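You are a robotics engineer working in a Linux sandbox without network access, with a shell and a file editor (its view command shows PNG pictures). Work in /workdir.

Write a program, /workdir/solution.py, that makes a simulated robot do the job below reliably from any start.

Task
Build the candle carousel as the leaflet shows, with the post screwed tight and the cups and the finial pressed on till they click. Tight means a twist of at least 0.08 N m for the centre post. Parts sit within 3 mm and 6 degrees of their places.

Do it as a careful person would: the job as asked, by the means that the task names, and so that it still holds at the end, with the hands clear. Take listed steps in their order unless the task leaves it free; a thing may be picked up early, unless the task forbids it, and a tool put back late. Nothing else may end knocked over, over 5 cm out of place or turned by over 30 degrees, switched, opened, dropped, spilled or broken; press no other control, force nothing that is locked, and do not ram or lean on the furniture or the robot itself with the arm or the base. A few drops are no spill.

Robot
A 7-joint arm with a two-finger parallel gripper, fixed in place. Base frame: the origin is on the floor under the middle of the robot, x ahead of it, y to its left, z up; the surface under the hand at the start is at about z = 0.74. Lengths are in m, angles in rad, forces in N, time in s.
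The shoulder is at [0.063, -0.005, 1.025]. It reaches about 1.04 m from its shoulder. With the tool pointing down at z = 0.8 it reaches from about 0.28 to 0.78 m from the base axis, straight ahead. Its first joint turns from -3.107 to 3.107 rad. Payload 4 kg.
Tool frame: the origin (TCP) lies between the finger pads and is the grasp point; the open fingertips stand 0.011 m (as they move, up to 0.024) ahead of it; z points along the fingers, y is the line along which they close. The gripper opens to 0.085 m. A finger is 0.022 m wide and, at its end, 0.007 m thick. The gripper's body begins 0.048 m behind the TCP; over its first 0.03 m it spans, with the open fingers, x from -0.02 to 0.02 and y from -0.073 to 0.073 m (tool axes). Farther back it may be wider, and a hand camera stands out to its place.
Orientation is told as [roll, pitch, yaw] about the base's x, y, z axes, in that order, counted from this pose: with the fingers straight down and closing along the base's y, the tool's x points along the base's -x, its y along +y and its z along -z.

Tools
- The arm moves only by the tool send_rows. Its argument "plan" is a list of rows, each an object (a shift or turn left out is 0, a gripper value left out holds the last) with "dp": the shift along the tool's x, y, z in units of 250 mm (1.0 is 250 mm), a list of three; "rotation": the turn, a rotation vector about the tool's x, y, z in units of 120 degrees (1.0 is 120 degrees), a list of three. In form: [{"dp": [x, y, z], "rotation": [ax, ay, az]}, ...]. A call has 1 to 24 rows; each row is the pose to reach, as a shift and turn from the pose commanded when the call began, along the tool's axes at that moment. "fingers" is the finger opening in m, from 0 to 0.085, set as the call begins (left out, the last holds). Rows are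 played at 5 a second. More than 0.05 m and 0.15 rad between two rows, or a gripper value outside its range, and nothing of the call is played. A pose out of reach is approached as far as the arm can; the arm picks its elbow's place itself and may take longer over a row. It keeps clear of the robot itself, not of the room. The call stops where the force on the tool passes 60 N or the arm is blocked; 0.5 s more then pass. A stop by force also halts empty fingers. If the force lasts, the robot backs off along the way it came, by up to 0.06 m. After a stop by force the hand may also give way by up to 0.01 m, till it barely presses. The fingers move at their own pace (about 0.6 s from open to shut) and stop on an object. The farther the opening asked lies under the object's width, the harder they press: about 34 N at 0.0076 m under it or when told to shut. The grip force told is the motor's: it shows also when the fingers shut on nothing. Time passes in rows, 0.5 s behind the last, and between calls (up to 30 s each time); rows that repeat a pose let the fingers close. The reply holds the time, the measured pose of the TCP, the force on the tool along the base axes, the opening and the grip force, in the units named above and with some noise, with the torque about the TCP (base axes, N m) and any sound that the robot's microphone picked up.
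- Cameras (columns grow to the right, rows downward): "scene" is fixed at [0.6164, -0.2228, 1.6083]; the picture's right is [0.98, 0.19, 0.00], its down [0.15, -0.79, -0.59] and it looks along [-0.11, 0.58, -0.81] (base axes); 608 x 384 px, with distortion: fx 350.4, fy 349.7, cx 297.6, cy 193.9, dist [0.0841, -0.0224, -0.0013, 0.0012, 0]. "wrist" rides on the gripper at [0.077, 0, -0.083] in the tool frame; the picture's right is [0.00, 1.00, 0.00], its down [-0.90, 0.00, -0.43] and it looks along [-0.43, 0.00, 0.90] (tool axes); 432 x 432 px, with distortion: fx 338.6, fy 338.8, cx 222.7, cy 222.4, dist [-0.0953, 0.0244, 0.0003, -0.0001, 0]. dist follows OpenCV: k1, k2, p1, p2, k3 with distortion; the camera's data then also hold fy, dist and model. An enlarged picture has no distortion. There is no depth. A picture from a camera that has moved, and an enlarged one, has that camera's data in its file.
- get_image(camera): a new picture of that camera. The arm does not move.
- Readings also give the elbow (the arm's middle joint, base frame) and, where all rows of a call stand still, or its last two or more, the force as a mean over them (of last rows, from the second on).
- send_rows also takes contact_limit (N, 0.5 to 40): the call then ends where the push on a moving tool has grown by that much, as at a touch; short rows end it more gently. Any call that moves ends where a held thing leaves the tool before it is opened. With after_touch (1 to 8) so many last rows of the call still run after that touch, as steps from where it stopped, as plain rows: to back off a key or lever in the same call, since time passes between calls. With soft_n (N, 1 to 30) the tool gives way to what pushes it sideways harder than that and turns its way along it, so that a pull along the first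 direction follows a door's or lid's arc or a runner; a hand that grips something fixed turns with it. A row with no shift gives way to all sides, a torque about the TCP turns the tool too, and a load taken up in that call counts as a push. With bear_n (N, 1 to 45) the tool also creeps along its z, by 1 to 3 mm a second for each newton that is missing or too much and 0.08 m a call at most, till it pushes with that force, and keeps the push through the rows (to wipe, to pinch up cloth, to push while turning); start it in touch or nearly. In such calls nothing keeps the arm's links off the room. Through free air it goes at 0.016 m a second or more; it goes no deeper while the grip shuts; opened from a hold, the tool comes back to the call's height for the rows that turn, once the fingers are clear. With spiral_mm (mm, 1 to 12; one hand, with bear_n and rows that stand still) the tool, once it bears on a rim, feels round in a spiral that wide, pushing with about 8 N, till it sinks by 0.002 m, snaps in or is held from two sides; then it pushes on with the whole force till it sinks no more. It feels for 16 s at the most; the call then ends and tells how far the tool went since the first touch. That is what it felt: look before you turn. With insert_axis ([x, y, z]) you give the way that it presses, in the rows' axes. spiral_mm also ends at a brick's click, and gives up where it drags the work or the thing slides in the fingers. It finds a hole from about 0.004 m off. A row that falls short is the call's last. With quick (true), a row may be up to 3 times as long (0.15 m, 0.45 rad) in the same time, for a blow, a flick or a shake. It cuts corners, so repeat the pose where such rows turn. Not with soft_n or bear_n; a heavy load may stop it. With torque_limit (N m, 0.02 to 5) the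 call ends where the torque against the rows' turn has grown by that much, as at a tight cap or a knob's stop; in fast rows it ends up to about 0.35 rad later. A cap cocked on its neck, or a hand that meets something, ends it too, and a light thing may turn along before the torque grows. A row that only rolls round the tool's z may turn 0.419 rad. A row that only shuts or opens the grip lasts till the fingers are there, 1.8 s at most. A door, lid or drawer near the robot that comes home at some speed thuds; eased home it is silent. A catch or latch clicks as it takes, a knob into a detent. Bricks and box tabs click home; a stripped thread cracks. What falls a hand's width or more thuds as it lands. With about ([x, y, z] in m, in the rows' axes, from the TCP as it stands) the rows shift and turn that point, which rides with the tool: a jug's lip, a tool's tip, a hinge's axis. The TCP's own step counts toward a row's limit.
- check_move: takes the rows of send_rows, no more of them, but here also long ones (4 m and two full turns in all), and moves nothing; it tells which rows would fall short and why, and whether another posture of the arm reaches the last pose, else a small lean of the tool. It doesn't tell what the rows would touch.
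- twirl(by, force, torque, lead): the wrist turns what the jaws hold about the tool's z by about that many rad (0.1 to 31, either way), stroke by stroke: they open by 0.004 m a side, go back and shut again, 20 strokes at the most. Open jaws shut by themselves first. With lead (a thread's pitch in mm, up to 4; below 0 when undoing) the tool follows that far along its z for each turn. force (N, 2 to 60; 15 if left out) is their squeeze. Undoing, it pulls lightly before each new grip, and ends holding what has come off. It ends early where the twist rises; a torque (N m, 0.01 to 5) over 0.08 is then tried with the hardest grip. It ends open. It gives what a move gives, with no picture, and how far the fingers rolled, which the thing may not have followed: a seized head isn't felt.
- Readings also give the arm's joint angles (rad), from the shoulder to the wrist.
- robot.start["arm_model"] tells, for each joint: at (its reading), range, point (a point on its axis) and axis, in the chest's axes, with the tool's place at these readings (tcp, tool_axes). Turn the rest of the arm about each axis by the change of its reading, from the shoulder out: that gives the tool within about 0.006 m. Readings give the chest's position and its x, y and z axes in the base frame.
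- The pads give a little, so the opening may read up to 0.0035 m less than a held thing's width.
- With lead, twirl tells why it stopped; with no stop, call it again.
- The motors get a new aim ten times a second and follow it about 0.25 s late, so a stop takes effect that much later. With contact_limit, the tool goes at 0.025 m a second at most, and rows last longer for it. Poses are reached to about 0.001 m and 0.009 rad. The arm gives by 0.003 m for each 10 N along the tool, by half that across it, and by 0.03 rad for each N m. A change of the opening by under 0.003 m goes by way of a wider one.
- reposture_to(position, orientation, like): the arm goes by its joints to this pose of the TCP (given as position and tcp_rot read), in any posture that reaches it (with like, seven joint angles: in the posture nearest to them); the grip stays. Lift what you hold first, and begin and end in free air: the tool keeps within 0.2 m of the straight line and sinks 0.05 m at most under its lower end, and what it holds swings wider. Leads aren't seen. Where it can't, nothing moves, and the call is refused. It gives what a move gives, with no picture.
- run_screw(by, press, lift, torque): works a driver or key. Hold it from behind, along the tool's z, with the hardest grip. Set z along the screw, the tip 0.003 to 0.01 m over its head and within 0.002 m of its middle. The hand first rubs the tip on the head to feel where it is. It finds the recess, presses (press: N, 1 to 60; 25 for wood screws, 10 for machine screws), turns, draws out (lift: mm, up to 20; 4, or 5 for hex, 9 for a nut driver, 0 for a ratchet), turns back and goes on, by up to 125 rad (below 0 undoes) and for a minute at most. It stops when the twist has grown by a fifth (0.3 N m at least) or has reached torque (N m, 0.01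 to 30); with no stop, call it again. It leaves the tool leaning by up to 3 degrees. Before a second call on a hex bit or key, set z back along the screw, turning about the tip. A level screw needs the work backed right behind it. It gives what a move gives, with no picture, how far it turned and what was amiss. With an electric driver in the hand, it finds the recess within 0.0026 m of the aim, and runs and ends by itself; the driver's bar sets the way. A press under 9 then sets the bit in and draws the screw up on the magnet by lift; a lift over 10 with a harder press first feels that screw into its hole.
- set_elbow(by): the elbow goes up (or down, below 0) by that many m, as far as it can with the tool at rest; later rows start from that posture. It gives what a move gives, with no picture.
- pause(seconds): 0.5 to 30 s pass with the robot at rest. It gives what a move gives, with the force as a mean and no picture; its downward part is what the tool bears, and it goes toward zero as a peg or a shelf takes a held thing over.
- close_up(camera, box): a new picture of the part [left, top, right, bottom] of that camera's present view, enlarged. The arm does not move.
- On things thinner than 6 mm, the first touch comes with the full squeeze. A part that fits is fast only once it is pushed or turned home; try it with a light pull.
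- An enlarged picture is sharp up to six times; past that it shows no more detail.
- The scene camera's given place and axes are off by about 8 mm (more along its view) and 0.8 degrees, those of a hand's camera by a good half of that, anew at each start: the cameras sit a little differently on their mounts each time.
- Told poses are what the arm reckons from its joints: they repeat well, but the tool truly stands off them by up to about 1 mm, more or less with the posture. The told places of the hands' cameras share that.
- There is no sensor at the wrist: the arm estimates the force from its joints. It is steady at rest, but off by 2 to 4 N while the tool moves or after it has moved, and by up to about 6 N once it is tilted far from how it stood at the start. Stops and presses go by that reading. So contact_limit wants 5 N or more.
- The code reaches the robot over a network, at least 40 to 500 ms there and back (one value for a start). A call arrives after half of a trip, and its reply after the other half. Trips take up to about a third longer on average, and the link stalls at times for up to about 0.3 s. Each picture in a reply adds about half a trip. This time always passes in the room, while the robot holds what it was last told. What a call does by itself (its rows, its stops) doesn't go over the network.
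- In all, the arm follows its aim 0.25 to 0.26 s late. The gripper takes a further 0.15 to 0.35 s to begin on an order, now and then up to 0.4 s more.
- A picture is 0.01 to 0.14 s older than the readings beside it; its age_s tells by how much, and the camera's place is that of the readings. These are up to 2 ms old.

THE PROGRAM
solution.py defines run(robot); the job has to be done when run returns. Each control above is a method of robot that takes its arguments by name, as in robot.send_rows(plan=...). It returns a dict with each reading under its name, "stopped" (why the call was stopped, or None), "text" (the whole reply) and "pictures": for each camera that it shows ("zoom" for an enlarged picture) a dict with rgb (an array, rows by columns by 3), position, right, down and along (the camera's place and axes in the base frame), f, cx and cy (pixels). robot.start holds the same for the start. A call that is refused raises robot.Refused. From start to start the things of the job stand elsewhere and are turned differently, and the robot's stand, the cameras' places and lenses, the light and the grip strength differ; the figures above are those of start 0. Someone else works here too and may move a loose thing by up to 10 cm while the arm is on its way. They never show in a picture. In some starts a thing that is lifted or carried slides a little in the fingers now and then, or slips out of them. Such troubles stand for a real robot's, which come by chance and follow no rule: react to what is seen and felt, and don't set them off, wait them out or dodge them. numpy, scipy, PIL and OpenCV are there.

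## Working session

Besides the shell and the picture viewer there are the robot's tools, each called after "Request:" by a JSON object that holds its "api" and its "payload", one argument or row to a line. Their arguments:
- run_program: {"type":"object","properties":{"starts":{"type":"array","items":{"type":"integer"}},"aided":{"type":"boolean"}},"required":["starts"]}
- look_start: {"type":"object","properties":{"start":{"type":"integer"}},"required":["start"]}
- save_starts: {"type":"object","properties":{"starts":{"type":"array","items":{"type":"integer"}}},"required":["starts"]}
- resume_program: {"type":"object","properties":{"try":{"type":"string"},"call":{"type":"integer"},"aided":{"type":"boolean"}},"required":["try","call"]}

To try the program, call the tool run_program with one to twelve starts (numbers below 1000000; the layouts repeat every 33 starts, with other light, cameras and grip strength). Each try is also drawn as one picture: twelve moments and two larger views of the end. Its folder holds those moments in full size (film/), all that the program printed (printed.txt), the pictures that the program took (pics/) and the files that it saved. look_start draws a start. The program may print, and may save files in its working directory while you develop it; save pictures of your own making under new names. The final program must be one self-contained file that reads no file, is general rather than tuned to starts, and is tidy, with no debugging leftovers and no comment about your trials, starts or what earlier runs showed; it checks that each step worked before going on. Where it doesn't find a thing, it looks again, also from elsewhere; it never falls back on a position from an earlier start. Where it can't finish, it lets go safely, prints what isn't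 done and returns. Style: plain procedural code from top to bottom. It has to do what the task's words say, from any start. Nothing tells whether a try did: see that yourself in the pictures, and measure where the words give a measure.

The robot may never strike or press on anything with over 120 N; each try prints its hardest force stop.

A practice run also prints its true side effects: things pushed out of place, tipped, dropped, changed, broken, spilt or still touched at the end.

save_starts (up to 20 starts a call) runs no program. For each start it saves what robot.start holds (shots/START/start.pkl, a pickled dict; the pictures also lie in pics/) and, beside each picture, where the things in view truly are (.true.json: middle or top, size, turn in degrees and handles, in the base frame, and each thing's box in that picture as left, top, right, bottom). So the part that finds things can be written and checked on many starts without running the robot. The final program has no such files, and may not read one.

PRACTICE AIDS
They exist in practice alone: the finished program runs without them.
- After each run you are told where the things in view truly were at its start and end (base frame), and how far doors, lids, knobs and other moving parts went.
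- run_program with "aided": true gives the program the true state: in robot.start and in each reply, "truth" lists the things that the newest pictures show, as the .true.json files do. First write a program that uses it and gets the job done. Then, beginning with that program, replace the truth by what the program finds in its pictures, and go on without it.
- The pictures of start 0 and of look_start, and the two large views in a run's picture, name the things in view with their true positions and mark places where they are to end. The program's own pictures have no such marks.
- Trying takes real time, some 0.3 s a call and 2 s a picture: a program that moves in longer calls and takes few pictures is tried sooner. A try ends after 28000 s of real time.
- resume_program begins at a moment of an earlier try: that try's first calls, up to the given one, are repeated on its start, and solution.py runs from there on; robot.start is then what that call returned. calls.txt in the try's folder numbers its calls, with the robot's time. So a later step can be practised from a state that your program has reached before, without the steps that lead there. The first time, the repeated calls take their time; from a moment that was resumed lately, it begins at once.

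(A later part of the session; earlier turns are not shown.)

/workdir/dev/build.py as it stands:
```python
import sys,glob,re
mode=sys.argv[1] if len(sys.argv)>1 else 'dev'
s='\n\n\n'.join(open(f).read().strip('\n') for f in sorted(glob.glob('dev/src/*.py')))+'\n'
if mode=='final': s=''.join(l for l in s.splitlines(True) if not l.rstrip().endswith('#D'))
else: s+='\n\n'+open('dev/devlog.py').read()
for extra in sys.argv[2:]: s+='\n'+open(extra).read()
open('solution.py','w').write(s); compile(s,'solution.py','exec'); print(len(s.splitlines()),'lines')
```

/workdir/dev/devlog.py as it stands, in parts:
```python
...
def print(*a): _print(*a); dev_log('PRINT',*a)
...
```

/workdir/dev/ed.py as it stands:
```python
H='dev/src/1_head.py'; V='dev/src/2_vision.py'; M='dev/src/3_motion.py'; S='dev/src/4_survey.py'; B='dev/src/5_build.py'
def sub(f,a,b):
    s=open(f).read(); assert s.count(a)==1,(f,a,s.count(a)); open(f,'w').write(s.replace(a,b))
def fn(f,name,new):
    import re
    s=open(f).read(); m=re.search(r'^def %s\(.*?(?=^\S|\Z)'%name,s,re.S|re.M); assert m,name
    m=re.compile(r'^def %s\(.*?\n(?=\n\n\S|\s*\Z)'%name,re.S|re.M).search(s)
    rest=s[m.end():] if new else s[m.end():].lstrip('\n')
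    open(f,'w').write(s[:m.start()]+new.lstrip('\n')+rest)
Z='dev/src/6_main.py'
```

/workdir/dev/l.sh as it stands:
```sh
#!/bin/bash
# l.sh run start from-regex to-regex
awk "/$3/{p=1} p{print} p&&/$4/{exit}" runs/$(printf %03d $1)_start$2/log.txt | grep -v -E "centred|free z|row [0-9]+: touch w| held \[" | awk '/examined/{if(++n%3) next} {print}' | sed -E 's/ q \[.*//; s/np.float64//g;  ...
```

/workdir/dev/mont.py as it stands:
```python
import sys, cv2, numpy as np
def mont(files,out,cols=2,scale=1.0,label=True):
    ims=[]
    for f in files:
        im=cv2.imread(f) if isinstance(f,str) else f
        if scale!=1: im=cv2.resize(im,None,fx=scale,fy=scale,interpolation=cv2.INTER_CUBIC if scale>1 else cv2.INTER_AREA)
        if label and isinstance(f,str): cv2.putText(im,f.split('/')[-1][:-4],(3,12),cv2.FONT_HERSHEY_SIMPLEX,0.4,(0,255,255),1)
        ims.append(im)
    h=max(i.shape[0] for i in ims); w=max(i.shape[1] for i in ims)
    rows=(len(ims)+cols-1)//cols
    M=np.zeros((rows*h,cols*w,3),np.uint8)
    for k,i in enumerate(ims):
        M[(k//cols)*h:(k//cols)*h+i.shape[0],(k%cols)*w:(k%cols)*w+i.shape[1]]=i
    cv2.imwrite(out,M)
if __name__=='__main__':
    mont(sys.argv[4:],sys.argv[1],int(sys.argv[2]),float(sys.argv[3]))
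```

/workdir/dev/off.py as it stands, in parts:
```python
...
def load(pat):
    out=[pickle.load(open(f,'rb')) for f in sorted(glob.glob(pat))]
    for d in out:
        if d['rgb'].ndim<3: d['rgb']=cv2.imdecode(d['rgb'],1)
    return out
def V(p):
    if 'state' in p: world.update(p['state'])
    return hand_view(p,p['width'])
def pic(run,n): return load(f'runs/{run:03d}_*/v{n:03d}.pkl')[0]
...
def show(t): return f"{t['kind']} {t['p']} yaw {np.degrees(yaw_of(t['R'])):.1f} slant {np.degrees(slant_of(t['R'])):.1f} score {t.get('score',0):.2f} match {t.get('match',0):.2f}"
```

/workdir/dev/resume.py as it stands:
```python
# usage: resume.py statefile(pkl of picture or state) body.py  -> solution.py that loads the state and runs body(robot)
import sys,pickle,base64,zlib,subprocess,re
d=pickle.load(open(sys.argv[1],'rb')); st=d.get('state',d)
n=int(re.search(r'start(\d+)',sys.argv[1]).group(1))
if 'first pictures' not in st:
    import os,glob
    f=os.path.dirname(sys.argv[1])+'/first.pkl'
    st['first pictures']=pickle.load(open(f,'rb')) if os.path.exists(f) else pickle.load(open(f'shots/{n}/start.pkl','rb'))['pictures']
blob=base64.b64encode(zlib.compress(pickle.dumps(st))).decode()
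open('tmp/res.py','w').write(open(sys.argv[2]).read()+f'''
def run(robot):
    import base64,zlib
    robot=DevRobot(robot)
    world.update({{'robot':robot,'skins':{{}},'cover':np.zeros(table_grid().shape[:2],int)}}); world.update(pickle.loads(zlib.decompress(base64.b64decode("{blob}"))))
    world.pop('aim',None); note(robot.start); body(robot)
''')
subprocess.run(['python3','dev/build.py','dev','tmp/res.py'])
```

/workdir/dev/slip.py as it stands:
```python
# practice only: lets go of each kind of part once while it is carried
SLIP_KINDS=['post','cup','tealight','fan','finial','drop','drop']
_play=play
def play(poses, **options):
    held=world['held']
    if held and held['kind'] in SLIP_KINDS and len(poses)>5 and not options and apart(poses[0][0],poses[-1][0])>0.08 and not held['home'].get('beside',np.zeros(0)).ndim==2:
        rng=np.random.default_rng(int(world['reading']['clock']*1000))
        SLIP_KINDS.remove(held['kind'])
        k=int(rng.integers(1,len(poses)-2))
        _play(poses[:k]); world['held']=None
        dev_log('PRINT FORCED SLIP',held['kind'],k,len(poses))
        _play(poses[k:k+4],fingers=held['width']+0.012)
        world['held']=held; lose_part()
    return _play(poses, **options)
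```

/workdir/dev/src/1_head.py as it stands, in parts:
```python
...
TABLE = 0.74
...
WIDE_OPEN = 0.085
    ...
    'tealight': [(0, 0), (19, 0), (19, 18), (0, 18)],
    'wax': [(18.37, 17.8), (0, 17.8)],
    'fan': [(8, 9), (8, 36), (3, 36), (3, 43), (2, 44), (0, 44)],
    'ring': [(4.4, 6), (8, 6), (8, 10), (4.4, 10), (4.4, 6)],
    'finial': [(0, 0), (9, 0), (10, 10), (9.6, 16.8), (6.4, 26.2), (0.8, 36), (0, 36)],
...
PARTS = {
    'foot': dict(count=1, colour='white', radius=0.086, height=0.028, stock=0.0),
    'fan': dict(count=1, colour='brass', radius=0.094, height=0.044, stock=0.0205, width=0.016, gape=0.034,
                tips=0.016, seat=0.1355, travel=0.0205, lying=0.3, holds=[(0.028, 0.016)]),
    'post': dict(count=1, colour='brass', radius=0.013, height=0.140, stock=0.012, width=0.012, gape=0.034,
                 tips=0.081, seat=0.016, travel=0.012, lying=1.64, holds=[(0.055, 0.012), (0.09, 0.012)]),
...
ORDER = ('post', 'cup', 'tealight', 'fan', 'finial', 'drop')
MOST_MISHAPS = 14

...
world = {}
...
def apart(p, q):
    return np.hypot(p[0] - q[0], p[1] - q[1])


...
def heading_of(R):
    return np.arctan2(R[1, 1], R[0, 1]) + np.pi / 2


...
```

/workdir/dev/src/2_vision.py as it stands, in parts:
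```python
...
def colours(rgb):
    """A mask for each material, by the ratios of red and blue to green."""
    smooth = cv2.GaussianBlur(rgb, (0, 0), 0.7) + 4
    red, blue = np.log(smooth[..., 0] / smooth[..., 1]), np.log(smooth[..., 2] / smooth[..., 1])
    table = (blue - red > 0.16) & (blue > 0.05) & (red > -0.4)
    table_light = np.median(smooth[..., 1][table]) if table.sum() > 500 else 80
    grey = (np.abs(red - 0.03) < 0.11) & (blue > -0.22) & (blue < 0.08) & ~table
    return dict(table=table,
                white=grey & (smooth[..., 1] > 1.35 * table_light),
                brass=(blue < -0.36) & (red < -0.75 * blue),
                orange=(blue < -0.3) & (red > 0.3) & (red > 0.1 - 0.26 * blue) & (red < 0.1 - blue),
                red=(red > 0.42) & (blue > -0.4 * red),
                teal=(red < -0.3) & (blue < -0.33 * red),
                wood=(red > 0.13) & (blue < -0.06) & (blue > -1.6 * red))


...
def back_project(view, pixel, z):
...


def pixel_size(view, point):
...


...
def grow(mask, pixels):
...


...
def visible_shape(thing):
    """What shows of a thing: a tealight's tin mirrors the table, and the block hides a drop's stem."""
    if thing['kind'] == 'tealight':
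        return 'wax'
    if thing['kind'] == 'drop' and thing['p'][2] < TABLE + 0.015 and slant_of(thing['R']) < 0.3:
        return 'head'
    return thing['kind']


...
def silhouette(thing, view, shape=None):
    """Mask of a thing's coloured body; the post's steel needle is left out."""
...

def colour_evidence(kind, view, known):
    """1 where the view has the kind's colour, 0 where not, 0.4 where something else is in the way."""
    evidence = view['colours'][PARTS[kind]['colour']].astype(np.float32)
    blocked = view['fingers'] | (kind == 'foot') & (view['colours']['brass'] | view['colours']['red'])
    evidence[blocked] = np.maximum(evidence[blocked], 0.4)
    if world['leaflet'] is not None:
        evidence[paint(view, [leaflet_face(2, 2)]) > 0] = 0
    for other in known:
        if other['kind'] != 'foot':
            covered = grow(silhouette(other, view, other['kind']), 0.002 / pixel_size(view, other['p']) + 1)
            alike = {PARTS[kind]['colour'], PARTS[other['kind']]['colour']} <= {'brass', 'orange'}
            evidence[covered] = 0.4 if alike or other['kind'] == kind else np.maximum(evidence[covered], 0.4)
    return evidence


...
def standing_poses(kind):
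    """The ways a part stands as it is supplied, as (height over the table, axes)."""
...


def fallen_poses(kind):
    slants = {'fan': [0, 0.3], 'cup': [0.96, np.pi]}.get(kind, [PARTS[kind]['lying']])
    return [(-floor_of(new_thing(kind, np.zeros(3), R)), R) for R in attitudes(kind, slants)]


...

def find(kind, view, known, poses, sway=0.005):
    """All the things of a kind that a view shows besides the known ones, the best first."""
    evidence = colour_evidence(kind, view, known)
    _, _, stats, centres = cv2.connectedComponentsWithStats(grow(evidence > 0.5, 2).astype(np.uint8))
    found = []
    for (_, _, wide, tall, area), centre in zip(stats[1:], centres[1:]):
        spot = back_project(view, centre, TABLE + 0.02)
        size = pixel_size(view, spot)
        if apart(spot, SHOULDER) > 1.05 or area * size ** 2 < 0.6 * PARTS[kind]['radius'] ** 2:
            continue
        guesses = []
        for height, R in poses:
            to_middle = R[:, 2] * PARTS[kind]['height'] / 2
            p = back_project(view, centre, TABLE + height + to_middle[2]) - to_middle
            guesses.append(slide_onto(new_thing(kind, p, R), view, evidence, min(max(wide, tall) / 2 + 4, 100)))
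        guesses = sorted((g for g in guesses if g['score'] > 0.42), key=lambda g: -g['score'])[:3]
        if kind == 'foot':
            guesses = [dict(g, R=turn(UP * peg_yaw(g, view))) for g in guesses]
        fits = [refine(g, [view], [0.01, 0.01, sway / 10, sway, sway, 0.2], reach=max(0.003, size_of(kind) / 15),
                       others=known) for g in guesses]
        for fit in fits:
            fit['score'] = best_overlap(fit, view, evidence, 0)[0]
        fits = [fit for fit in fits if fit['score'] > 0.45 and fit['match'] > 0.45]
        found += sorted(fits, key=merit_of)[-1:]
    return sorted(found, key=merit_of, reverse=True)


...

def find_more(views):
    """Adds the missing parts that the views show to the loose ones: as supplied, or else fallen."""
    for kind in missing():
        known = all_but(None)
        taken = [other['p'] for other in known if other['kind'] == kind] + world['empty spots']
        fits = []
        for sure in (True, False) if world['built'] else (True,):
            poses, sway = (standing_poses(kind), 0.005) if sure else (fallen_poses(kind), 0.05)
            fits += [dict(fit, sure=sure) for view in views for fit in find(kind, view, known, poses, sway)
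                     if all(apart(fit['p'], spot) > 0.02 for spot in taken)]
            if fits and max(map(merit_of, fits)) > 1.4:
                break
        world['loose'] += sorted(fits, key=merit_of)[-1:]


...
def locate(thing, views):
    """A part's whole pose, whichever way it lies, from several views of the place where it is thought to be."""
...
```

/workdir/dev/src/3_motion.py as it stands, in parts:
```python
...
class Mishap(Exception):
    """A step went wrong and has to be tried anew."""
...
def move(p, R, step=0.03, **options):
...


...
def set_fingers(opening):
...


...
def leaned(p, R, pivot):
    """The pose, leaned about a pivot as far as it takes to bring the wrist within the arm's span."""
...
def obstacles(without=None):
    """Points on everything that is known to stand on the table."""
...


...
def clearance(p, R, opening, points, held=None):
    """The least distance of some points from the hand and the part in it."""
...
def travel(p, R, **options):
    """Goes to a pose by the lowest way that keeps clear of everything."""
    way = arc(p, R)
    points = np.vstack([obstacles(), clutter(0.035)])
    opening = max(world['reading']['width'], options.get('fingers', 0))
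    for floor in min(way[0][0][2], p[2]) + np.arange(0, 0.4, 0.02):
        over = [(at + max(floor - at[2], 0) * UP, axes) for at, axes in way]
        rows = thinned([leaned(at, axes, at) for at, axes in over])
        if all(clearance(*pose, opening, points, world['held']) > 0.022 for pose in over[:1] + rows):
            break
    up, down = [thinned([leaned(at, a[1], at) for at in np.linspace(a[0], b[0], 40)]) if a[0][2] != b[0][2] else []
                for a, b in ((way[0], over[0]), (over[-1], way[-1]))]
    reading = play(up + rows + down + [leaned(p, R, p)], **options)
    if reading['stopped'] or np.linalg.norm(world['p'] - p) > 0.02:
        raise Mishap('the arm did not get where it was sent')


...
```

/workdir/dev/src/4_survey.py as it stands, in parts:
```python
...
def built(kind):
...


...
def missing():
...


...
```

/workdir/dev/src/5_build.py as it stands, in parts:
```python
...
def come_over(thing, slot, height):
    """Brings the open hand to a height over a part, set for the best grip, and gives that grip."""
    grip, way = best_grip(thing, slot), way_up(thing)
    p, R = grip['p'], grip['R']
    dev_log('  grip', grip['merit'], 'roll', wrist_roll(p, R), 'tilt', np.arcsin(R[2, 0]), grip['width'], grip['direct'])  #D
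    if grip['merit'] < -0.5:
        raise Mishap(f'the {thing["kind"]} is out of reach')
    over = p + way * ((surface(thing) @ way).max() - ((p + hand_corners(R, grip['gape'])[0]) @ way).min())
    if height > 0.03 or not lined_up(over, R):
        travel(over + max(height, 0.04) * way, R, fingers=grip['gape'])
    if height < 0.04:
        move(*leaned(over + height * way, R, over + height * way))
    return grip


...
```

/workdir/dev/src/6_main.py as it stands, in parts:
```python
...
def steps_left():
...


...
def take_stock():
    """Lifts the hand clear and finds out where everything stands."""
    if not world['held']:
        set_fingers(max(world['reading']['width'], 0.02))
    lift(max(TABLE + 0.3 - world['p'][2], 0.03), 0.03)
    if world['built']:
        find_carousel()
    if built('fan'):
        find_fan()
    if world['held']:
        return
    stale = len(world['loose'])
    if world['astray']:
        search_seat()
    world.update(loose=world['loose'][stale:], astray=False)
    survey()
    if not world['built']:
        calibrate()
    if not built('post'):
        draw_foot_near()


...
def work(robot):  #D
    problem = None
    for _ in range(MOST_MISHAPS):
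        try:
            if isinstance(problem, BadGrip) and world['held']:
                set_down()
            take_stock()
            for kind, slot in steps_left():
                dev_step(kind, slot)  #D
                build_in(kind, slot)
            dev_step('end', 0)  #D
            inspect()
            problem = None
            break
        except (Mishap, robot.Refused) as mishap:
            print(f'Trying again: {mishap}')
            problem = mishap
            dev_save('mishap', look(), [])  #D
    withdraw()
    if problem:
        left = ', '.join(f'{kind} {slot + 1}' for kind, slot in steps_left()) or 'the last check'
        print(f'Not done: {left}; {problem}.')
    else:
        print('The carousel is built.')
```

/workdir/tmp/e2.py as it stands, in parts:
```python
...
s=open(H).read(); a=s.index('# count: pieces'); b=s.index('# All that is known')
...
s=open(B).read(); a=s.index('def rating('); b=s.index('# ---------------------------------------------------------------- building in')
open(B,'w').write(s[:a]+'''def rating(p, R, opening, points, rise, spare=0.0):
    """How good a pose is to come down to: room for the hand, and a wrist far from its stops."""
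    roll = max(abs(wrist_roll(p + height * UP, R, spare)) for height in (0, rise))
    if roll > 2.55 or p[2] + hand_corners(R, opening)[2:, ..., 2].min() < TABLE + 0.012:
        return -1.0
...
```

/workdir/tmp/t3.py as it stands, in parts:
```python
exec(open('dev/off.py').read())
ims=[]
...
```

```bash
cd /workdir; bash dev/l.sh 18 47 "FORCED SLIP cup" "c44[0-9]\]" | head -120
```

```text
c174 PRINT FORCED SLIP cup 12 20
c175 >> heard: thud w 0.0577 g 0.1000
c175 PRINT Trying again: the cup slipped out of the fingers
c180 v70 carousel foot [506.2 306. 740.6] slant 0.0 m 0.91 |T d [0.2 0.9 0.6] tilt 0 moved [-0.51 0.06 -0.02] 0.0deg
c180 v70 refound foot [506.2 306. 740.6] slant 0.0 m 0.00 |T d [0.2 1. 0.6] tilt 0
c181 v71 seated cup [549.3 339.2 753.1] slant 4.7 sc -0.03 m 0.13 |T d [37.3 -6.7 -2.9] tilt 0 moved [-0.62 1.92 3.49] 4.7deg
c183 v72 seated cup [551.5 339.1 757.9] slant 0.6 sc -0.02 m 0.10 |T d [38.6 -6.9 1.9] tilt 0 moved [ 0.02 -0.2 -1.26] 0.6deg
c185 v73 seated cup [551.5 338.8 754.4] slant 0.3 sc -0.01 m 0.08 |T d [38.4 -7.2 -1.6] tilt 0 moved [-0.06 0.33 2.23] 0.3deg
c187 v74 seated cup [549.9 338.7 765.6] slant 2.8 sc -0.03 m 0.11 |T d [37.4 -7. 9.6] tilt 0 moved [ 0.92 -1.18 -9.01] 2.8deg
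c193 survey -0.1856 1.4932 leaflet (array([0.6 , 0.49, 0.74]), (0.767944870877505)) missing ['drop']
c193 fan [771.8 118.1 760.5] slant 0.0 sc 0.72 m 0.98 |T d [11.8 11.1 -0.5] tilt 0
c193 cup [251.4 535.7 740. ] slant 0.0 sc 0.94 m 0.86 |T d [-0.6 0.7 0. ] tilt 0
c193 cup [377.2 443.4 740. ] slant 0.0 sc 0.83 m 0.94 |T d [-1.8 0.4 -0. ] tilt 0
c193 cup [514.3 350. 740. ] slant 0.0 sc 0.72 m 1.00 |T d [ 1.3 4. -16. ] tilt 0
c193 tealight [426.1 515.8 740. ] slant 0.0 sc 0.89 m 1.00 |T d [-0.9 1.8 -0. ] tilt 0
c193 tealight [467.6 462.5 740. ] slant 0.0 sc 0.87 m 1.00 |T d [-0.4 1.5 -0. ] tilt 0
c193 tealight [260.1 356.9 740. ] slant 0.0 sc 0.82 m 1.00 |T d [-0.9 1.9 -0. ] tilt 0
c193 drop [584.1 81. 746. ] slant 0.0 sc 0.70 m 0.95 |T d [0.1 1. 0.5] tilt 0
c193 drop [610.2 42.8 746. ] slant 0.0 sc 0.70 m 0.75 |T d [ 0.1 0.8 -0.5] tilt 2
c193 finial [448.1 135.3 740. ] slant 0.0 sc 0.64 m 0.94 |T d [-0.9 1.3 -0. ] tilt 0
c207 survey -0.1856 1.4932 leaflet (array([0.6 , 0.49, 0.74]), (0.767944870877505)) missing []
c207 fan [771.8 118.1 760.5] slant 0.0 sc 0.72 m 0.98 |T d [11.8 11.1 -0.5] tilt 0
c207 cup [251.4 535.7 740. ] slant 0.0 sc 0.94 m 0.86 |T d [-0.6 0.7 0. ] tilt 0
c207 cup [377.2 443.4 740. ] slant 0.0 sc 0.83 m 0.94 |T d [-1.8 0.4 -0. ] tilt 0
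c207 cup [514.3 350. 740. ] slant 0.0 sc 0.72 m 1.00 |T d [ 1.3 4. -16. ] tilt 0
c207 tealight [426.1 515.8 740. ] slant 0.0 sc 0.89 m 1.00 |T d [-0.9 1.8 -0. ] tilt 0
c207 tealight [467.6 462.5 740. ] slant 0.0 sc 0.87 m 1.00 |T d [-0.4 1.5 -0. ] tilt 0
c207 tealight [260.1 356.9 740. ] slant 0.0 sc 0.82 m 1.00 |T d [-0.9 1.9 -0. ] tilt 0
c207 drop [584.1 81. 746. ] slant 0.0 sc 0.70 m 0.95 |T d [0.1 1. 0.5] tilt 0
c207 drop [610.2 42.8 746. ] slant 0.0 sc 0.70 m 0.75 |T d [ 0.1 0.8 -0.5] tilt 2
c207 finial [448.1 135.3 740. ] slant 0.0 sc 0.64 m 0.94 |T d [-0.9 1.3 -0. ] tilt 0
c207 drop [557.3 118. 746. ] slant 0.0 sc 0.75 m 0.97 |T d [-0.7 2. 0.5] tilt 0
c207 STEP cup 0 cpu 91.7419
c207 grip 0.0122 roll -1.4367 tilt 0.0000 0.0450 True
c209 v85 wide cup [378.8 443.3 740. ] slant 0.1 sc 0.94 m 0.95 |T d [-0.2 0.3 -0. ] tilt 0 moved [ 1.44 -0.65 0.01] 0.1deg
c209 grip 0.0122 roll -1.4305 tilt 0.0000 0.0450 True
c211 v86 near cup [378.6 443.2 740. ] slant 0.1 sc 0.94 m 0.99 |T d [-0.4 0.2 -0. ] tilt 0 moved [-0.09 0.18 0.01] 0.0deg
c215 v87 gripped cup [378.9 443.6 740. ] slant 0.1 sc 0.94 m 0.93 |T d [-0.1 0.6 -0. ] tilt 0 moved [ 0.05 -0.48 -0. ] 0.0deg
c216 placing 0.0120 roll -0.7188 tilt 0.0040
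c218 v88 in hand cup [551.3 339.2 804. ] slant 0.3 m 0.90 |T d [0.4 1.1 0. ] tilt 0 moved [-0.05 -0.11 -0.06] 0.2deg
c218 v88 locked cup [551.4 339.2 804.1] slant 0.3 m 0.90 |T d [0.4 1.1 0.1] tilt 0 moved [-0. -0.11 -0.1 ] 0.2deg
c219 v89 seat foot [506.3 305.7 740.6] slant 0.0 m 0.95 |T d [0.3 0.7 0.6] tilt 0 moved [ 0.15 0.23 -0.04] 0.0deg
c219 placing 0.0122 roll -0.7166 tilt 0.0040
c221 v90 in hand cup [551. 339.2 773.9] slant 0.3 m 0.89 |T d [ 0.1 1.2 -0.1] tilt 0 moved [-0.19 -0.12 0.01] 0.1deg
c221 v90 locked cup [551.3 339.2 774.1] slant 0.2 m 0.89 |T d [0.3 1.2 0.1] tilt 0 moved [ 0.03 -0.11 -0.16] 0.2deg
c222 v91 seat foot [506.3 305.7 740.7] slant 0.0 m 0.98 |T d [0.3 0.7 0.7] tilt 0 moved [ 0.04 0.02 -0.08] 0.0deg
c222 placing 0.0122 roll -0.7171 tilt 0.0040
c225 lowered: gap 3.9274 off [ 4.31 -0.24] F [1.0, -1.7, 14.2]
c231 thumb [0.77 0.86 7.03] [1.0, -1.0, 2.3] False
c233 PRINT Trying again: the cup does not click
c238 v93 carousel foot [506.4 305.8 740.6] slant 0.0 m 0.82 |T d [0.4 0.8 0.6] tilt 0 moved [-0.08 -0.06 -0.03] 0.0deg
c238 v93 refound foot [506.3 305.8 740.6] slant 0.0 m 0.00 |T d [0.3 0.8 0.6] tilt 0
c239 v94 seated cup [551.4 341. 755.1] slant 2.8 sc 0.54 m 0.24 |T d [-2.3 2.5 -5.9] tilt 14 moved [-1.86 -0.6 1.49] 2.8deg
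c241 v95 seated cup [551.8 340.7 750.9] slant 2.1 sc 0.51 m 0.29 |T d [ -2.1 2.2 -10.1] tilt 14 moved [-1.39 -0.87 5.71] 2.1deg
c243 v96 seated cup [549.6 336.6 754.2] slant 3.9 sc 0.56 m 0.29 |T d [-3.8 -0.9 -6.8] tilt 14 moved [-2.85 1.05 2.36] 3.9deg
c245 v97 seated cup [553.3 339.6 762.1] slant 3.5 sc 0.71 m 0.36 |T d [-1.3 1.2 1.1] tilt 14 moved [-1.25 1.54 -5.5 ] 3.5deg
c251 survey -0.1856 1.4932 leaflet (array([0.59, 0.5 , 0.74]), (0.7330382858376184)) missing ['drop']
c251 fan [771.7 117.9 760.5] slant 0.0 sc 0.73 m 0.98 |T d [11.7 10.9 -0.5] tilt 0
c251 cup [251.5 535.6 740. ] slant 0.0 sc 0.94 m 0.98 |T d [-0.5 0.6 -0. ] tilt 0
c251 cup [514. 349. 740.] slant 0.0 sc 0.84 m 0.85 |T d [ -0. 2. -18.] tilt 8
c251 cup [559. 339.7 740. ] slant 0.0 sc 0.88 m 0.79 |T d [ 5. 1.7 -21. ] tilt 14
c251 tealight [426.7 515.6 740. ] slant 0.0 sc 0.88 m 1.00 |T d [-0.3 1.6 -0. ] tilt 0
c251 tealight [468.1 462.5 740. ] slant 0.0 sc 0.87 m 1.00 |T d [ 0.1 1.5 -0. ] tilt 0
c251 tealight [260.7 356.9 740. ] slant 0.0 sc 0.82 m 1.00 |T d [-0.3 1.9 -0. ] tilt 0
c251 drop [584. 80.5 746. ] slant 0.0 sc 0.73 m 0.95 |T d [0. 0.5 0.5] tilt 0
c251 drop [610.1 42.5 746. ] slant 0.0 sc 0.67 m 0.75 |T d [ 0.1 0.5 -0.5] tilt 2
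c251 finial [448.5 135.4 740. ] slant 0.0 sc 0.63 m 0.94 |T d [-0.5 1.4 -0. ] tilt 0
c265 survey -0.1856 1.4932 leaflet (array([0.59, 0.5 , 0.74]), (0.7330382858376184)) missing []
c265 fan [771.7 117.9 760.5] slant 0.0 sc 0.73 m 0.98 |T d [11.7 10.9 -0.5] tilt 0
c265 cup [251.5 535.6 740. ] slant 0.0 sc 0.94 m 0.98 |T d [-0.5 0.6 -0. ] tilt 0
c265 cup [514. 349. 740.] slant 0.0 sc 0.84 m 0.85 |T d [ -0. 2. -18.] tilt 8
c265 cup [559. 339.7 740. ] slant 0.0 sc 0.88 m 0.79 |T d [ 5. 1.7 -21. ] tilt 14
c265 tealight [426.7 515.6 740. ] slant 0.0 sc 0.88 m 1.00 |T d [-0.3 1.6 -0. ] tilt 0
c265 tealight [468.1 462.5 740. ] slant 0.0 sc 0.87 m 1.00 |T d [ 0.1 1.5 -0. ] tilt 0
c265 tealight [260.7 356.9 740. ] slant 0.0 sc 0.82 m 1.00 |T d [-0.3 1.9 -0. ] tilt 0
c265 drop [584. 80.5 746. ] slant 0.0 sc 0.73 m 0.95 |T d [0. 0.5 0.5] tilt 0
c265 drop [610.1 42.5 746. ] slant 0.0 sc 0.67 m 0.75 |T d [ 0.1 0.5 -0.5] tilt 2
c265 finial [448.5 135.4 740. ] slant 0.0 sc 0.63 m 0.94 |T d [-0.5 1.4 -0. ] tilt 0
c265 drop [557.4 117.5 746. ] slant 0.0 sc 0.73 m 1.00 |T d [-0.6 1.5 0.5] tilt 0
c265 STEP cup 0 cpu 105.0715
c265 grip 0.0122 roll -1.7169 tilt 0.0000 0.0450 True
c267 v108 wide cup [252.5 535.4 740. ] slant 0.1 sc 0.95 m 0.95 |T d [0.5 0.4 0. ] tilt 0 moved [ 1.03 -0.29 -0.05] 0.1deg
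c267 grip 0.0122 roll -1.7134 tilt 0.0000 0.0450 True
c269 v109 near cup [252.3 535.5 740. ] slant 0.1 sc 0.95 m 0.99 |T d [0.4 0.5 0. ] tilt 0 moved [-0.19 -0.02 -0.01] 0.1deg
c273 v110 gripped cup [252.5 535.2 740. ] slant 0.1 sc 0.95 m 0.93 |T d [ 0.5 0.2 -0. ] tilt 0 moved [0.27 0.19 0.05] 0.1deg
c274 placing 0.0118 roll -0.7218 tilt 0.0009
c276 v111 in hand cup [551.1 339.2 804.1] slant 0.1 m 0.91 |T d [0.1 1.2 0.1] tilt 0 moved [-0.47 0.09 -0.15] 0.1deg
c276 v111 locked cup [551.7 339.1 804.5] slant 0.6 m 0.91 |T d [0.6 1.1 0.5] tilt 0 moved [ 0.1 0.1 -0.6] 0.4deg
c277 v112 seat foot [506.2 305.7 740.7] slant 0.0 m 0.86 |T d [0.2 0.7 0.7] tilt 0 moved [-0.15 0.12 -0.1 ] 0.0deg
c277 placing 0.0121 roll -0.7227 tilt 0.0009
c279 v113 in hand cup [552.2 339.9 779.8] slant 2.7 m 0.93 |T d [-0.3 0.7 -0.2] tilt 3 moved [-0.78 -0.17 -0.09] 3.0deg
c279 v113 locked cup [552.3 339.9 779.8] slant 2.6 m 0.93 |T d [-0.2 0.7 -0.2] tilt 3 moved [-0.72 -0.18 -0.13] 2.9deg
c279 SLID cup [-0. -0.13 -0.12] [ 0.18 -2.9 0.8 ]
c280 v114 seat foot [506.4 305.8 740.7] slant 0.0 m 0.97 |T d [0.4 0.8 0.7] tilt 0 moved [ 0.21 -0.07 -0.08] 0.0deg
c280 placing 0.0108 roll -0.7546 tilt 0.0500
c285 lowered: gap 13.3277 off [-6.08 0.72] F [0.6, -1.4, 3.5]
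c290 thumb [ 0.27 1.51 15.66] [-0.7, -2.0, 4.5] True
c293 v115 seated cup [551.2 339.2 756.4] slant 0.5 sc 0.66 m 0.65 |T d [0.3 1.2 0.4] tilt 0 moved [-0.32 -0.24 0.25] 0.5deg
c293 STEP cup 1 cpu 110.0317
c293 grip -0.0096 roll 2.2835 tilt 0.6000 0.0450 True
c302 v119 examined cup [538.7 336.4 800.5] slant 59.1 sc 0.21 m 0.24 |T d [-10.2 7.3 22.7] tilt 0 moved [ -2.21 20.37 -60.49] 59.1deg
c302 PRINT Trying again: the cup is not where it was
c307 v121 carousel foot [506.3 306. 740.6] slant 0.0 m 0.86 |T d [0.3 1. 0.6] tilt 0 moved [-0.2 -0.01 -0.03] 0.0deg
c313 survey -0.1856 1.4932 leaflet (array([0.6 , 0.49, 0.74]), (0.767944870877505)) missing ['cup', 'drop']
c313 fan [771.9 118. 760.5] slant 0.0 sc 0.72 m 0.98 |T d [11.9 11. -0.5] tilt 0
c313 cup [518.3 352.8 740. ] slant 0.0 sc 0.69 m 0.82 |T d [ 5.3 1.8 -21. ] tilt 53
c313 tealight [426.1 515.5 740. ] slant 0.0 sc 0.88 m 1.00 |T d [-0.9 1.5 -0. ] tilt 0
c313 tealight [467.5 462.4 740. ] slant 0.0 sc 0.86 m 1.00 |T d [-0.5 1.4 -0. ] tilt 0
c313 tealight [260.2 356.8 740. ] slant 0.0 sc 0.83 m 1.00 |T d [-0.8 1.8 -0. ] tilt 0
c313 drop [582.5 81.7 746. ] slant 0.0 sc 0.66 m 1.00 |T d [-1.5 1.7 0.5] tilt 0
c313 drop [610.6 45.3 746. ] slant 0.0 sc 0.66 m 0.55 |T d [ 0.6 3.3 -0.5] tilt 2
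c313 finial [448.1 135.4 740. ] slant 0.0 sc 0.66 m 0.94 |T d [-0.9 1.4 -0. ] tilt 0
c327 survey -0.1856 1.4932 leaflet (array([0.6 , 0.49, 0.74]), (0.7330382858376184)) missing ['cup']
c327 fan [771.9 118. 760.5] slant 0.0 sc 0.72 m 0.98 |T d [11.9 11. -0.5] tilt 0
c327 cup [518.3 352.8 740. ] slant 0.0 sc 0.69 m 0.82 |T d [ 5.3 1.8 -21. ] tilt 53
c327 tealight [426.1 515.5 740. ] slant 0.0 sc 0.88 m 1.00 |T d [-0.9 1.5 -0. ] tilt 0
c327 tealight [467.5 462.4 740. ] slant 0.0 sc 0.86 m 1.00 |T d [-0.5 1.4 -0. ] tilt 0
c327 tealight [260.2 356.8 740. ] slant 0.0 sc 0.83 m 1.00 |T d [-0.8 1.8 -0. ] tilt 0
c327 drop [582.5 81.7 746. ] slant 0.0 sc 0.66 m 1.00 |T d [-1.5 1.7 0.5] tilt 0
c327 drop [610.6 45.3 746. ] slant 0.0 sc 0.66 m 0.55 |T d [ 0.6 3.3 -0.5] tilt 2
```

```bash
cd /workdir && ls runs/018_start37/*.jpg | sed -n 78,110p | xargs -n1 basename | tr '\n' ' '; python3 dev/mont.py tmp/m.jpg 3 0.8 runs/018_start37/v082_*.jpg runs/018_start37/v08[89]_*.jpg runs/018_start37/v09[0-3]_*.jpg; bash dev/l.sh 18 47 "c350\]" "c392\] PRINT" | tail -12
```

```text
v073_gripped.jpg v074_in_hand.jpg v074_locked.jpg v075_seat.jpg v076_in_hand.jpg v076_locked.jpg v077_seat.jpg v078_seated.jpg v079_wide.jpg v080_near.jpg v081_gripped.jpg v082_mishap.jpg v083_carousel.jpg v084_seated.jpg v085_seated.jpg v086_seated.jpg v087_seated.jpg v088_survey.jpg v089_survey.jpg v090_survey.jpg v091_survey.jpg v092_survey.jpg v093_survey.jpg v094_survey.jpg v095_survey.jpg v096_survey.jpg v097_survey.jpg v098_survey.jpg v099_survey.jpg v100_survey.jpg v101_survey.jpg v102_survey.jpg v103_survey.jpg 
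```

View /workdir/tmp/m.jpg

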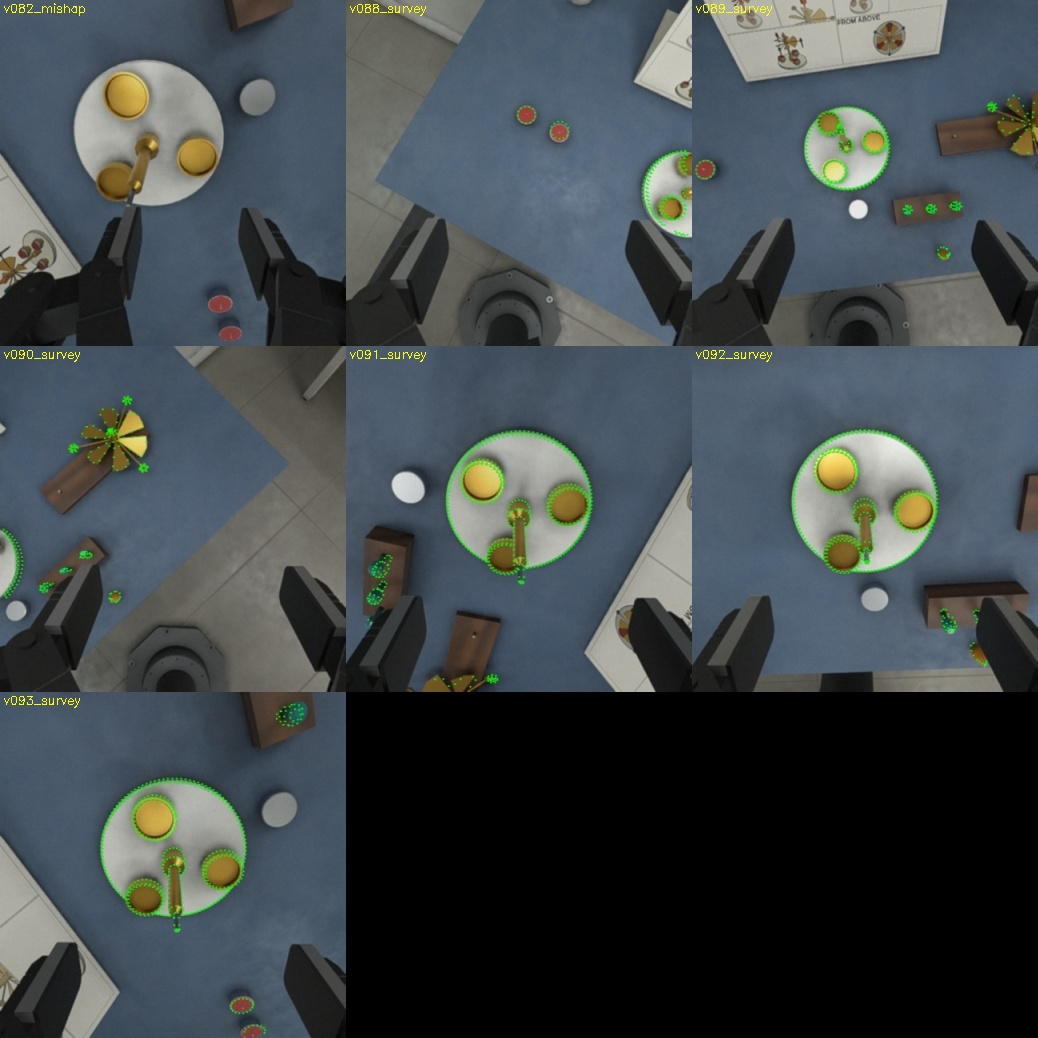

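```bash
cd /workdir && grep -B6 "did not get where" runs/018_start47/log.txt | cut -c1-220 | head -50; sed -n 388,394p runs/018_start47/calls.txt | cut -c1-300
```

```text
[915 c391]     drop [584.4  81.1 746. ] yaw 0.0 slant 0.0 sc 0.70 m 1.00 |T d [0.5 1.1 0.5] yaw -54.0 tilt 0
[915 c391]     drop [557.8 117.6 746. ] yaw 0.0 slant 0.0 sc 0.56 m 1.00 |T d [-0.2  1.6  0.5] yaw -54.0 tilt 0
[915 c391]     drop [610.5  44.1 746. ] yaw 0.0 slant 0.0 sc 0.69 m 0.85 |T d [ 0.5  2.1 -0.5] yaw -54.0 tilt 2
[915 c391]     finial [448.2 136.  740. ] yaw 0.0 slant 0.0 sc 0.64 m 0.94 |T d [-0.8  2.  -0. ] yaw -50.0 tilt 0
[915 c391] STEP cup 1 cpu 169.2802 q [-0.07  0.21  0.34  1.65 -0.16  0.64  0.14]
[915 c391]   grip -0.1005 roll -0.9912 tilt 0.0000 0.0450 True
[925 c392] PRINT Trying again: the arm did not get where it was sent
--
[1003 c433] STEP cup 1 cpu 180.6751 q [ 1.23  0.26 -0.54  1.63  0.28  0.65 -0.24]
[1003 c433]   grip -0.1005 roll 0.9842 tilt 0.0000 0.0450 True
[1010 c435]   v183 wide cup [516.7 345.  740.1] yaw 0.0 slant 0.0 sc 0.70 m 0.51 |T d [  3.7  -6.  -20.9] yaw -149.0 tilt 52 moved [-7.57 -2.44 -0.05] 0.0deg
[1010 c435]   grip -0.1005 roll 0.9902 tilt 0.0000 0.0450 True
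[1012 c437]   v184 near cup [516.8 344.8 740.1] yaw -0.0 slant 0.0 sc 0.70 m 0.17 |T d [  3.8  -6.2 -20.9] yaw -149.0 tilt 52 moved [-0.17  0.15 -0.  ] 0.0deg
[1012 c437]   free z 1.7829 cup
[1016 c438] PRINT Trying again: the arm did not get where it was sent
--
[1683 c704] STEP cup 1 cpu 362.5992 q [ 0.95  0.35 -0.94  1.62  0.56  0.72 -0.45]
[1683 c704]   grip -0.1005 roll 0.9856 tilt 0.0000 0.0450 True
[1692 c706]   v289 wide cup [515.2 343.2 740. ] yaw -0.0 slant 0.0 sc 0.73 m 0.53 |T d [  3.2  -5.8 -21. ] yaw -151.0 tilt 52 moved [-7.18 -1.35 -0.03] 0.0deg
[1692 c706]   grip -0.1005 roll 0.9993 tilt 0.0000 0.0450 True
[1694 c708]   v290 near cup [515.4 343.  740. ] yaw -0.0 slant 0.0 sc 0.73 m 0.20 |T d [  3.4  -6.  -21. ] yaw -151.0 tilt 52 moved [-0.19  0.19  0.  ] 0.0deg
[1694 c708]   free z 2.1551 cup
[1698 c709] PRINT Trying again: the arm did not get where it was sent
--
[1769 c750]     drop [584.4  81.  746. ] yaw 0.0 slant 0.0 sc 0.70 m 1.00 |T d [0.4 1.  0.5] yaw -54.0 tilt 0
[1769 c750]     drop [610.3  42.7 746. ] yaw 0.0 slant 0.0 sc 0.67 m 0.70 |T d [ 0.3  0.7 -0.5] yaw -54.0 tilt 2
[1769 c750]     finial [448.1 135.8 740. ] yaw -0.0 slant 0.0 sc 0.64 m 0.94 |T d [-0.9  1.8 -0. ] yaw -50.0 tilt 0
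[1769 c750]     drop [557.5 117.7 746. ] yaw -0.0 slant 0.0 sc 0.74 m 0.97 |T d [-0.5  1.6  0.5] yaw -54.0 tilt 0
[1769 c750] STEP cup 1 cpu 375.6125 q [-0.15  0.22  0.24  1.64 -0.13  0.64  0.11]
[1769 c750]   grip -0.1005 roll -0.9867 tilt 0.0000 0.0450 True
[1778 c751] PRINT Trying again: the arm did not get where it was sent
--
[1855 c792] STEP cup 1 cpu 385.2655 q [ 1.14  0.28 -0.65  1.62  0.35  0.66 -0.28]
[1855 c792]   grip -0.1005 roll 0.9887 tilt 0.0000 0.0450 True
[1862 c794]   v331 wide cup [515.3 343.4 740. ] yaw 0.0 slant 0.0 sc 0.72 m 0.53 |T d [  3.3  -5.6 -21. ] yaw -151.0 tilt 52 moved [-7.36 -2.24 -0.01] 0.0deg
[1862 c794]   grip -0.1005 roll 1.0000 tilt 0.0000 0.0450 True
[1865 c796]   v332 near cup [515.6 343.1 740. ] yaw -0.0 slant 0.0 sc 0.72 m 0.24 |T d [  3.6  -5.9 -21. ] yaw -151.0 tilt 52 moved [-0.29  0.2   0.  ] 0.0deg
[1865 c796]   free z 1.8246 cup
[1868 c797] PRINT Trying again: the arm did not get where it was sent
388 912.5 s send_rows
389 912.7 s close_up
390 915.4 s send_rows
391 915.5 s close_up
392 924.8 s send_rows
393 925.0 s close_up
394 927.2 s send_rows
```

```bash
cd /workdir && ls runs/018_start47/*mishap* && cat > tmp/a.py <<'E'
exec(open('dev/off.py').read())
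import glob,re
for f in sorted(glob.glob('runs/018_start47/v*_mishap.jpg')):
    d=load(f.replace('_mishap.jpg','.pkl'))[0]; s=d['state']
    print(f, s['p'], s['aim'][0], np.degrees(heading_of(s['R'])), np.arcsin(s['R'][2,0]))
E
python3 tmp/a.py; cat runs/018_start47/printed.txt | head -30
```

```text
runs/018_start47/v021_mishap.jpg
runs/018_start47/v069_mishap.jpg
runs/018_start47/v092_mishap.jpg
runs/018_start47/v120_mishap.jpg
runs/018_start47/v143_mishap.jpg
runs/018_start47/v163_mishap.jpg
runs/018_start47/v185_mishap.jpg
runs/018_start47/v227_mishap.jpg
runs/018_start47/v269_mishap.jpg
runs/018_start47/v291_mishap.jpg
runs/018_start47/v311_mishap.jpg
runs/018_start47/v333_mishap.jpg
runs/018_start47/v348_mishap.jpg
runs/018_start47/v363_mishap.jpg
runs/018_start47/v021_mishap.jpg [0.5066 0.3057 0.9138] [0.5065 0.3056 0.9137] 157.57539261980298 -0.005468220781192757
runs/018_start47/v069_mishap.jpg [0.5515 0.3394 0.9502] [0.5516 0.3392 0.9505] 255.3998313293325 0.004147948758098779
runs/018_start47/v092_mishap.jpg [0.5508 0.3389 0.8628] [0.5508 0.3391 0.8633] -6.267286061943133 0.0053768011431246515
runs/018_start47/v120_mishap.jpg [0.5661 0.3158 0.9402] [0.5658 0.3154 0.9406] -74.63828812859755 -0.10055491855623766
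runs/018_start47/v143_mishap.jpg [0.3679 0.8306 0.8557] [0.3679 0.8306 0.8554] 182.0108190177428 -0.257340774117295
runs/018_start47/v163_mishap.jpg [0.5207 0.3563 0.8706] [0.5206 0.3565 0.8701] -19.315323606675804 0.020000821738323415
runs/018_start47/v185_mishap.jpg [0.4949 0.3541 0.9208] [0.4955 0.3539 0.921 ] 146.21817455026897 -0.07291401581285385
runs/018_start47/v227_mishap.jpg [0.5279 0.3492 0.8235] [0.5282 0.3497 0.8238] -5.014045283052149 -0.532248122169772
runs/018_start47/v269_mishap.jpg [0.5277 0.3484 0.8317] [0.5271 0.349  0.8312] -4.837373014821803 -0.5294567779037611
runs/018_start47/v291_mishap.jpg [0.4945 0.3534 0.9198] [0.4943 0.3536 0.9194] 146.2053326148373 -0.07788754351537741
runs/018_start47/v311_mishap.jpg [0.5191 0.3545 0.8704] [0.5194 0.3543 0.8703] -19.097229080279025 0.021577026281383103
runs/018_start47/v333_mishap.jpg [0.4951 0.3538 0.9205] [0.4945 0.3539 0.9205] 145.8950628149035 -0.07477124864329941
runs/018_start47/v348_mishap.jpg [0.4169 0.7618 0.8624] [0.4167 0.7615 0.8626] 175.70000299283927 -0.22273175498133072
runs/018_start47/v363_mishap.jpg [0.3489 0.8434 0.8546] [0.3495 0.8431 0.8543] -41.450120897985094 -0.265669056831099
Trying again: the post slipped out of the fingers
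Trying again: the cup slipped out of the fingers
Trying again: the cup does not click
Trying again: the cup is not where it was
Trying again: the cup is not where it was
Trying again: the arm did not get where it was sent
Trying again: the arm did not get where it was sent
Trying again: the cup cannot be taken
Trying again: the cup cannot be taken
Trying again: the arm did not get where it was sent
Trying again: the arm did not get where it was sent
Trying again: the arm did not get where it was sent
Trying again: the cup is not where it was
Trying again: the cup is not where it was
Not done: cup 2, cup 3, tealight 1, tealight 2, tealight 3, fan 1, finial 1, drop 1, drop 2, drop 3; the cup is not where it was.
```

```bash
cd /workdir && cp -r dev/src dev/src_v17 && grep -h -E "(grip|placing) -" runs/016_*/log.txt runs/017_*/log.txt | sed -E 's/^\[[^]]*\]//' | awk '{print $1,$2}' | sort -k2 -n | uniq | head -20; cat > tmp/e.py <<'E'
exec(open('dev/ed.py').read())
sub(Z,"set_fingers(max(world['reading']['width'], 0.02))","set_fingers(float(np.clip(world['reading']['width'], 0.02, WIDE_OPEN)))")
sub(H,"""    'wax': [(18.37, 17.8), (0, 17.8)],
""","""    'wax': [(18.37, 17.8), (0, 17.8)],
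    'tin': [(0, 0), (19, 0)],
""")
sub(H,"MOST_MISHAPS = 14","TRIES_PER_STEP = 7")
sub(V,"""    if thing['kind'] == 'tealight':
        return 'wax'
""","""    if thing['kind'] == 'tealight' and abs(thing['R'][2, 2]) > 0.7:
        return 'wax' if thing['R'][2, 2] > 0 else 'tin'
""")
sub(V,"""    return dict(table=table,
""","""    return dict(table=table, grey=grey,
""")
sub(V,"""                teal=(red < -0.3) & (blue < -0.33 * red),
                wood=(red > 0.13) & (blue < -0.06) & (blue > -1.6 * red))""","""                teal=(red < -0.3) & (blue < -0.33 * red))""")
sub(V,'''def colour_evidence(kind, view, known):
    """1 where the view has the kind's colour, 0 where not, 0.4 where something else is in the way."""
    evidence = view['colours'][PARTS[kind]['colour']].astype(np.float32)
''','''def bare_tin(view):
    """Mask of the grey patches beside the foot that are small enough to be a fallen tealight's tin."""
    grey = view['colours']['grey'] & ~view['fingers']
    for foot in built('foot'):
        grey &= ~grow(silhouette(foot, view), 0.003 / pixel_size(view, foot['p']) + 1)
    grey = cv2.morphologyEx(grey.astype(np.uint8), cv2.MORPH_OPEN, np.ones((3, 3)))
    _, labels, stats, centres = cv2.connectedComponentsWithStats(grey)
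    sizes = np.array([pixel_size(view, back_project(view, centre, TABLE)) for centre in centres])
    return (grey > 0) & (stats[:, 4] * sizes ** 2 < 0.0025)[labels]


def colour_evidence(kind, view, known, upright=True):
    """1 where the view has the kind's colour, 0 where not, 0.4 where something else is in the way."""
    evidence = view['colours'][PARTS[kind]['colour']].astype(np.float32)
    if kind == 'tealight' and not upright:
        evidence[bare_tin(view)] = 1
''')
sub(V,"slants = {'fan': [0, 0.3], 'cup': [0.96, np.pi]}","slants = {'fan': [0, 0.3], 'cup': [0.96, np.pi], 'tealight': [np.pi / 2, np.pi]}")
sub(V,'''def find(kind, view, known, poses, sway=0.005):
    """All the things of a kind that a view shows besides the known ones, the best first."""
    evidence = colour_evidence(kind, view, known)
''','''def find(kind, view, known, poses, upright=True):
    """All the things of a kind that a view shows besides the known ones, the best first."""
    evidence, sway = colour_evidence(kind, view, known, upright), 0.005 if upright else 0.05
''')
sub(V,'''        for sure in (True, False) if world['built'] else (True,):
            poses, sway = (standing_poses(kind), 0.005) if sure else (fallen_poses(kind), 0.05)
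            fits += [dict(fit, sure=sure) for view in views for fit in find(kind, view, known, poses, sway)
                     if all(apart(fit['p'], spot) > 0.02 for spot in taken)]
''','''        for upright in (True, False) if world['built'] else (True,):
            poses = standing_poses(kind) if upright else fallen_poses(kind)
            fits += [dict(fit, sure=upright and not over_foot(fit))
                     for view in views for fit in find(kind, view, known, poses, upright)
                     if all(apart(fit['p'], spot) > 0.02 for spot in taken)]
''')
sub(V,'''def find_more(views):''','''def over_foot(thing):
    reach = PARTS['foot']['radius'] + min(PARTS[thing['kind']]['radius'], 0.018)
    return any(apart(thing['p'], foot['p']) < reach for foot in built('foot'))


def find_more(views):''')
sub(V,"""        evidence = colour_evidence(kind, view, known)
        pixel = patch_near""","""        evidence = colour_evidence(kind, view, known, False)
        pixel = patch_near""")
sub(M,"""    opening = max(world['reading']['width'], options.get('fingers', 0))
""","""    opening = max(world['reading']['width'], options.get('fingers', 0))
    if clearance(*leaned(p, R, p), options.get('fingers', opening), obstacles()) == 0:
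        raise Mishap('there is no room for the hand')
""")
sub(B,"move(*leaned(over + height * way, R, over + height * way))","move(*leaned(over + height * way, R, over + height * way), contact_limit=12)")
sub(Z,'''    problem = None
    for _ in range(MOST_MISHAPS):
''','''    problem, setbacks = None, []
    while setbacks.count(steps_left()) < TRIES_PER_STEP:
''')
sub(Z,'''            problem = mishap
''','''            problem = mishap
            setbacks.append(steps_left())
''')
E
python3 tmp/e.py; grep -n "wood" dev/src/*.py dev/devlog.py; cat > tmp/a.py <<'E'
exec(open('dev/off.py').read())
P=[pic(18,n) if 0 else load(f'runs/018_start37/v{n:03d}.pkl')[0] for n in range(88,94)]
vs=[V(p) for p in P]
world['loose']=[]; t=time.time(); find_more(vs[:3]); print(time.time()-t, missing())
for x in world['loose']: print(show(x),x['sure'])
print([ (x['centre'],x['tilt']) for x in P[1]['truth'] if x['name']=='tealight'])
x=[x for x in world['loose'] if not x['sure']][0]
t=time.time(); f=locate(x,vs[3:]); print(show(f),time.time()-t)
E
python3 tmp/a.py
```

```text
placing -1.0000
grip -0.0052
grip -0.0043
grip -0.0028
1.8826675415039062 []
fan [0.8031 0.1608 0.7605] yaw 106.1 slant 0.1 score 0.66 match 0.95 True
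tealight [0.3239 0.625  0.74  ] yaw -0.0 slant 0.0 score 0.90 match 1.00 True
tealight [0.2679 0.676  0.74  ] yaw 0.0 slant 0.0 score 0.87 match 1.00 True
tealight [0.4492 0.332  0.7564] yaw 113.7 slant 179.9 score 0.91 match 1.00 False
drop [0.5054 0.259  0.746 ] yaw -0.0 slant 0.0 score 0.63 match 1.00 True
drop [0.5331 0.2257 0.746 ] yaw -0.0 slant 0.0 score 0.65 match 0.85 True
drop [0.565  0.1925 0.746 ] yaw -0.0 slant 0.0 score 0.67 match 0.80 True
finial [0.4847 0.1454 0.74  ] yaw 0.0 slant 0.0 score 0.60 match 0.83 True
[([0.451, 0.328, 0.749], 180), ([0.324, 0.619, 0.749], 0), ([0.27, 0.675, 0.749], 0)]
tealight [0.4497 0.33   0.7558] yaw 110.3 slant 179.2 score 0.98 match 0.88 1.835162878036499
```

```bash
cd /workdir && cat tmp/body.py; sed -n 226,229p runs/018_start37/calls.txt; (cat tmp/body.py; sed "s/^SLIP_KINDS=.*/SLIP_KINDS=['fan','finial','drop','drop']/" dev/slip.py) > tmp/body2.py; python3 dev/resume.py runs/018_start37/v082.pkl tmp/body2.py
```

```text
def body(robot):
    for k,v in {'bumps':np.zeros((0,3)),'empty spots':[],'astray':True,'fast':False}.items(): world.setdefault(k,v)
    for t in all_but(None): t.setdefault('sure',True)
    work(robot)
226 560.6 s send_rows
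227 562.1 s send_rows
228 562.4 s close_up
229 563.4 s send_rows
1890 lines
```

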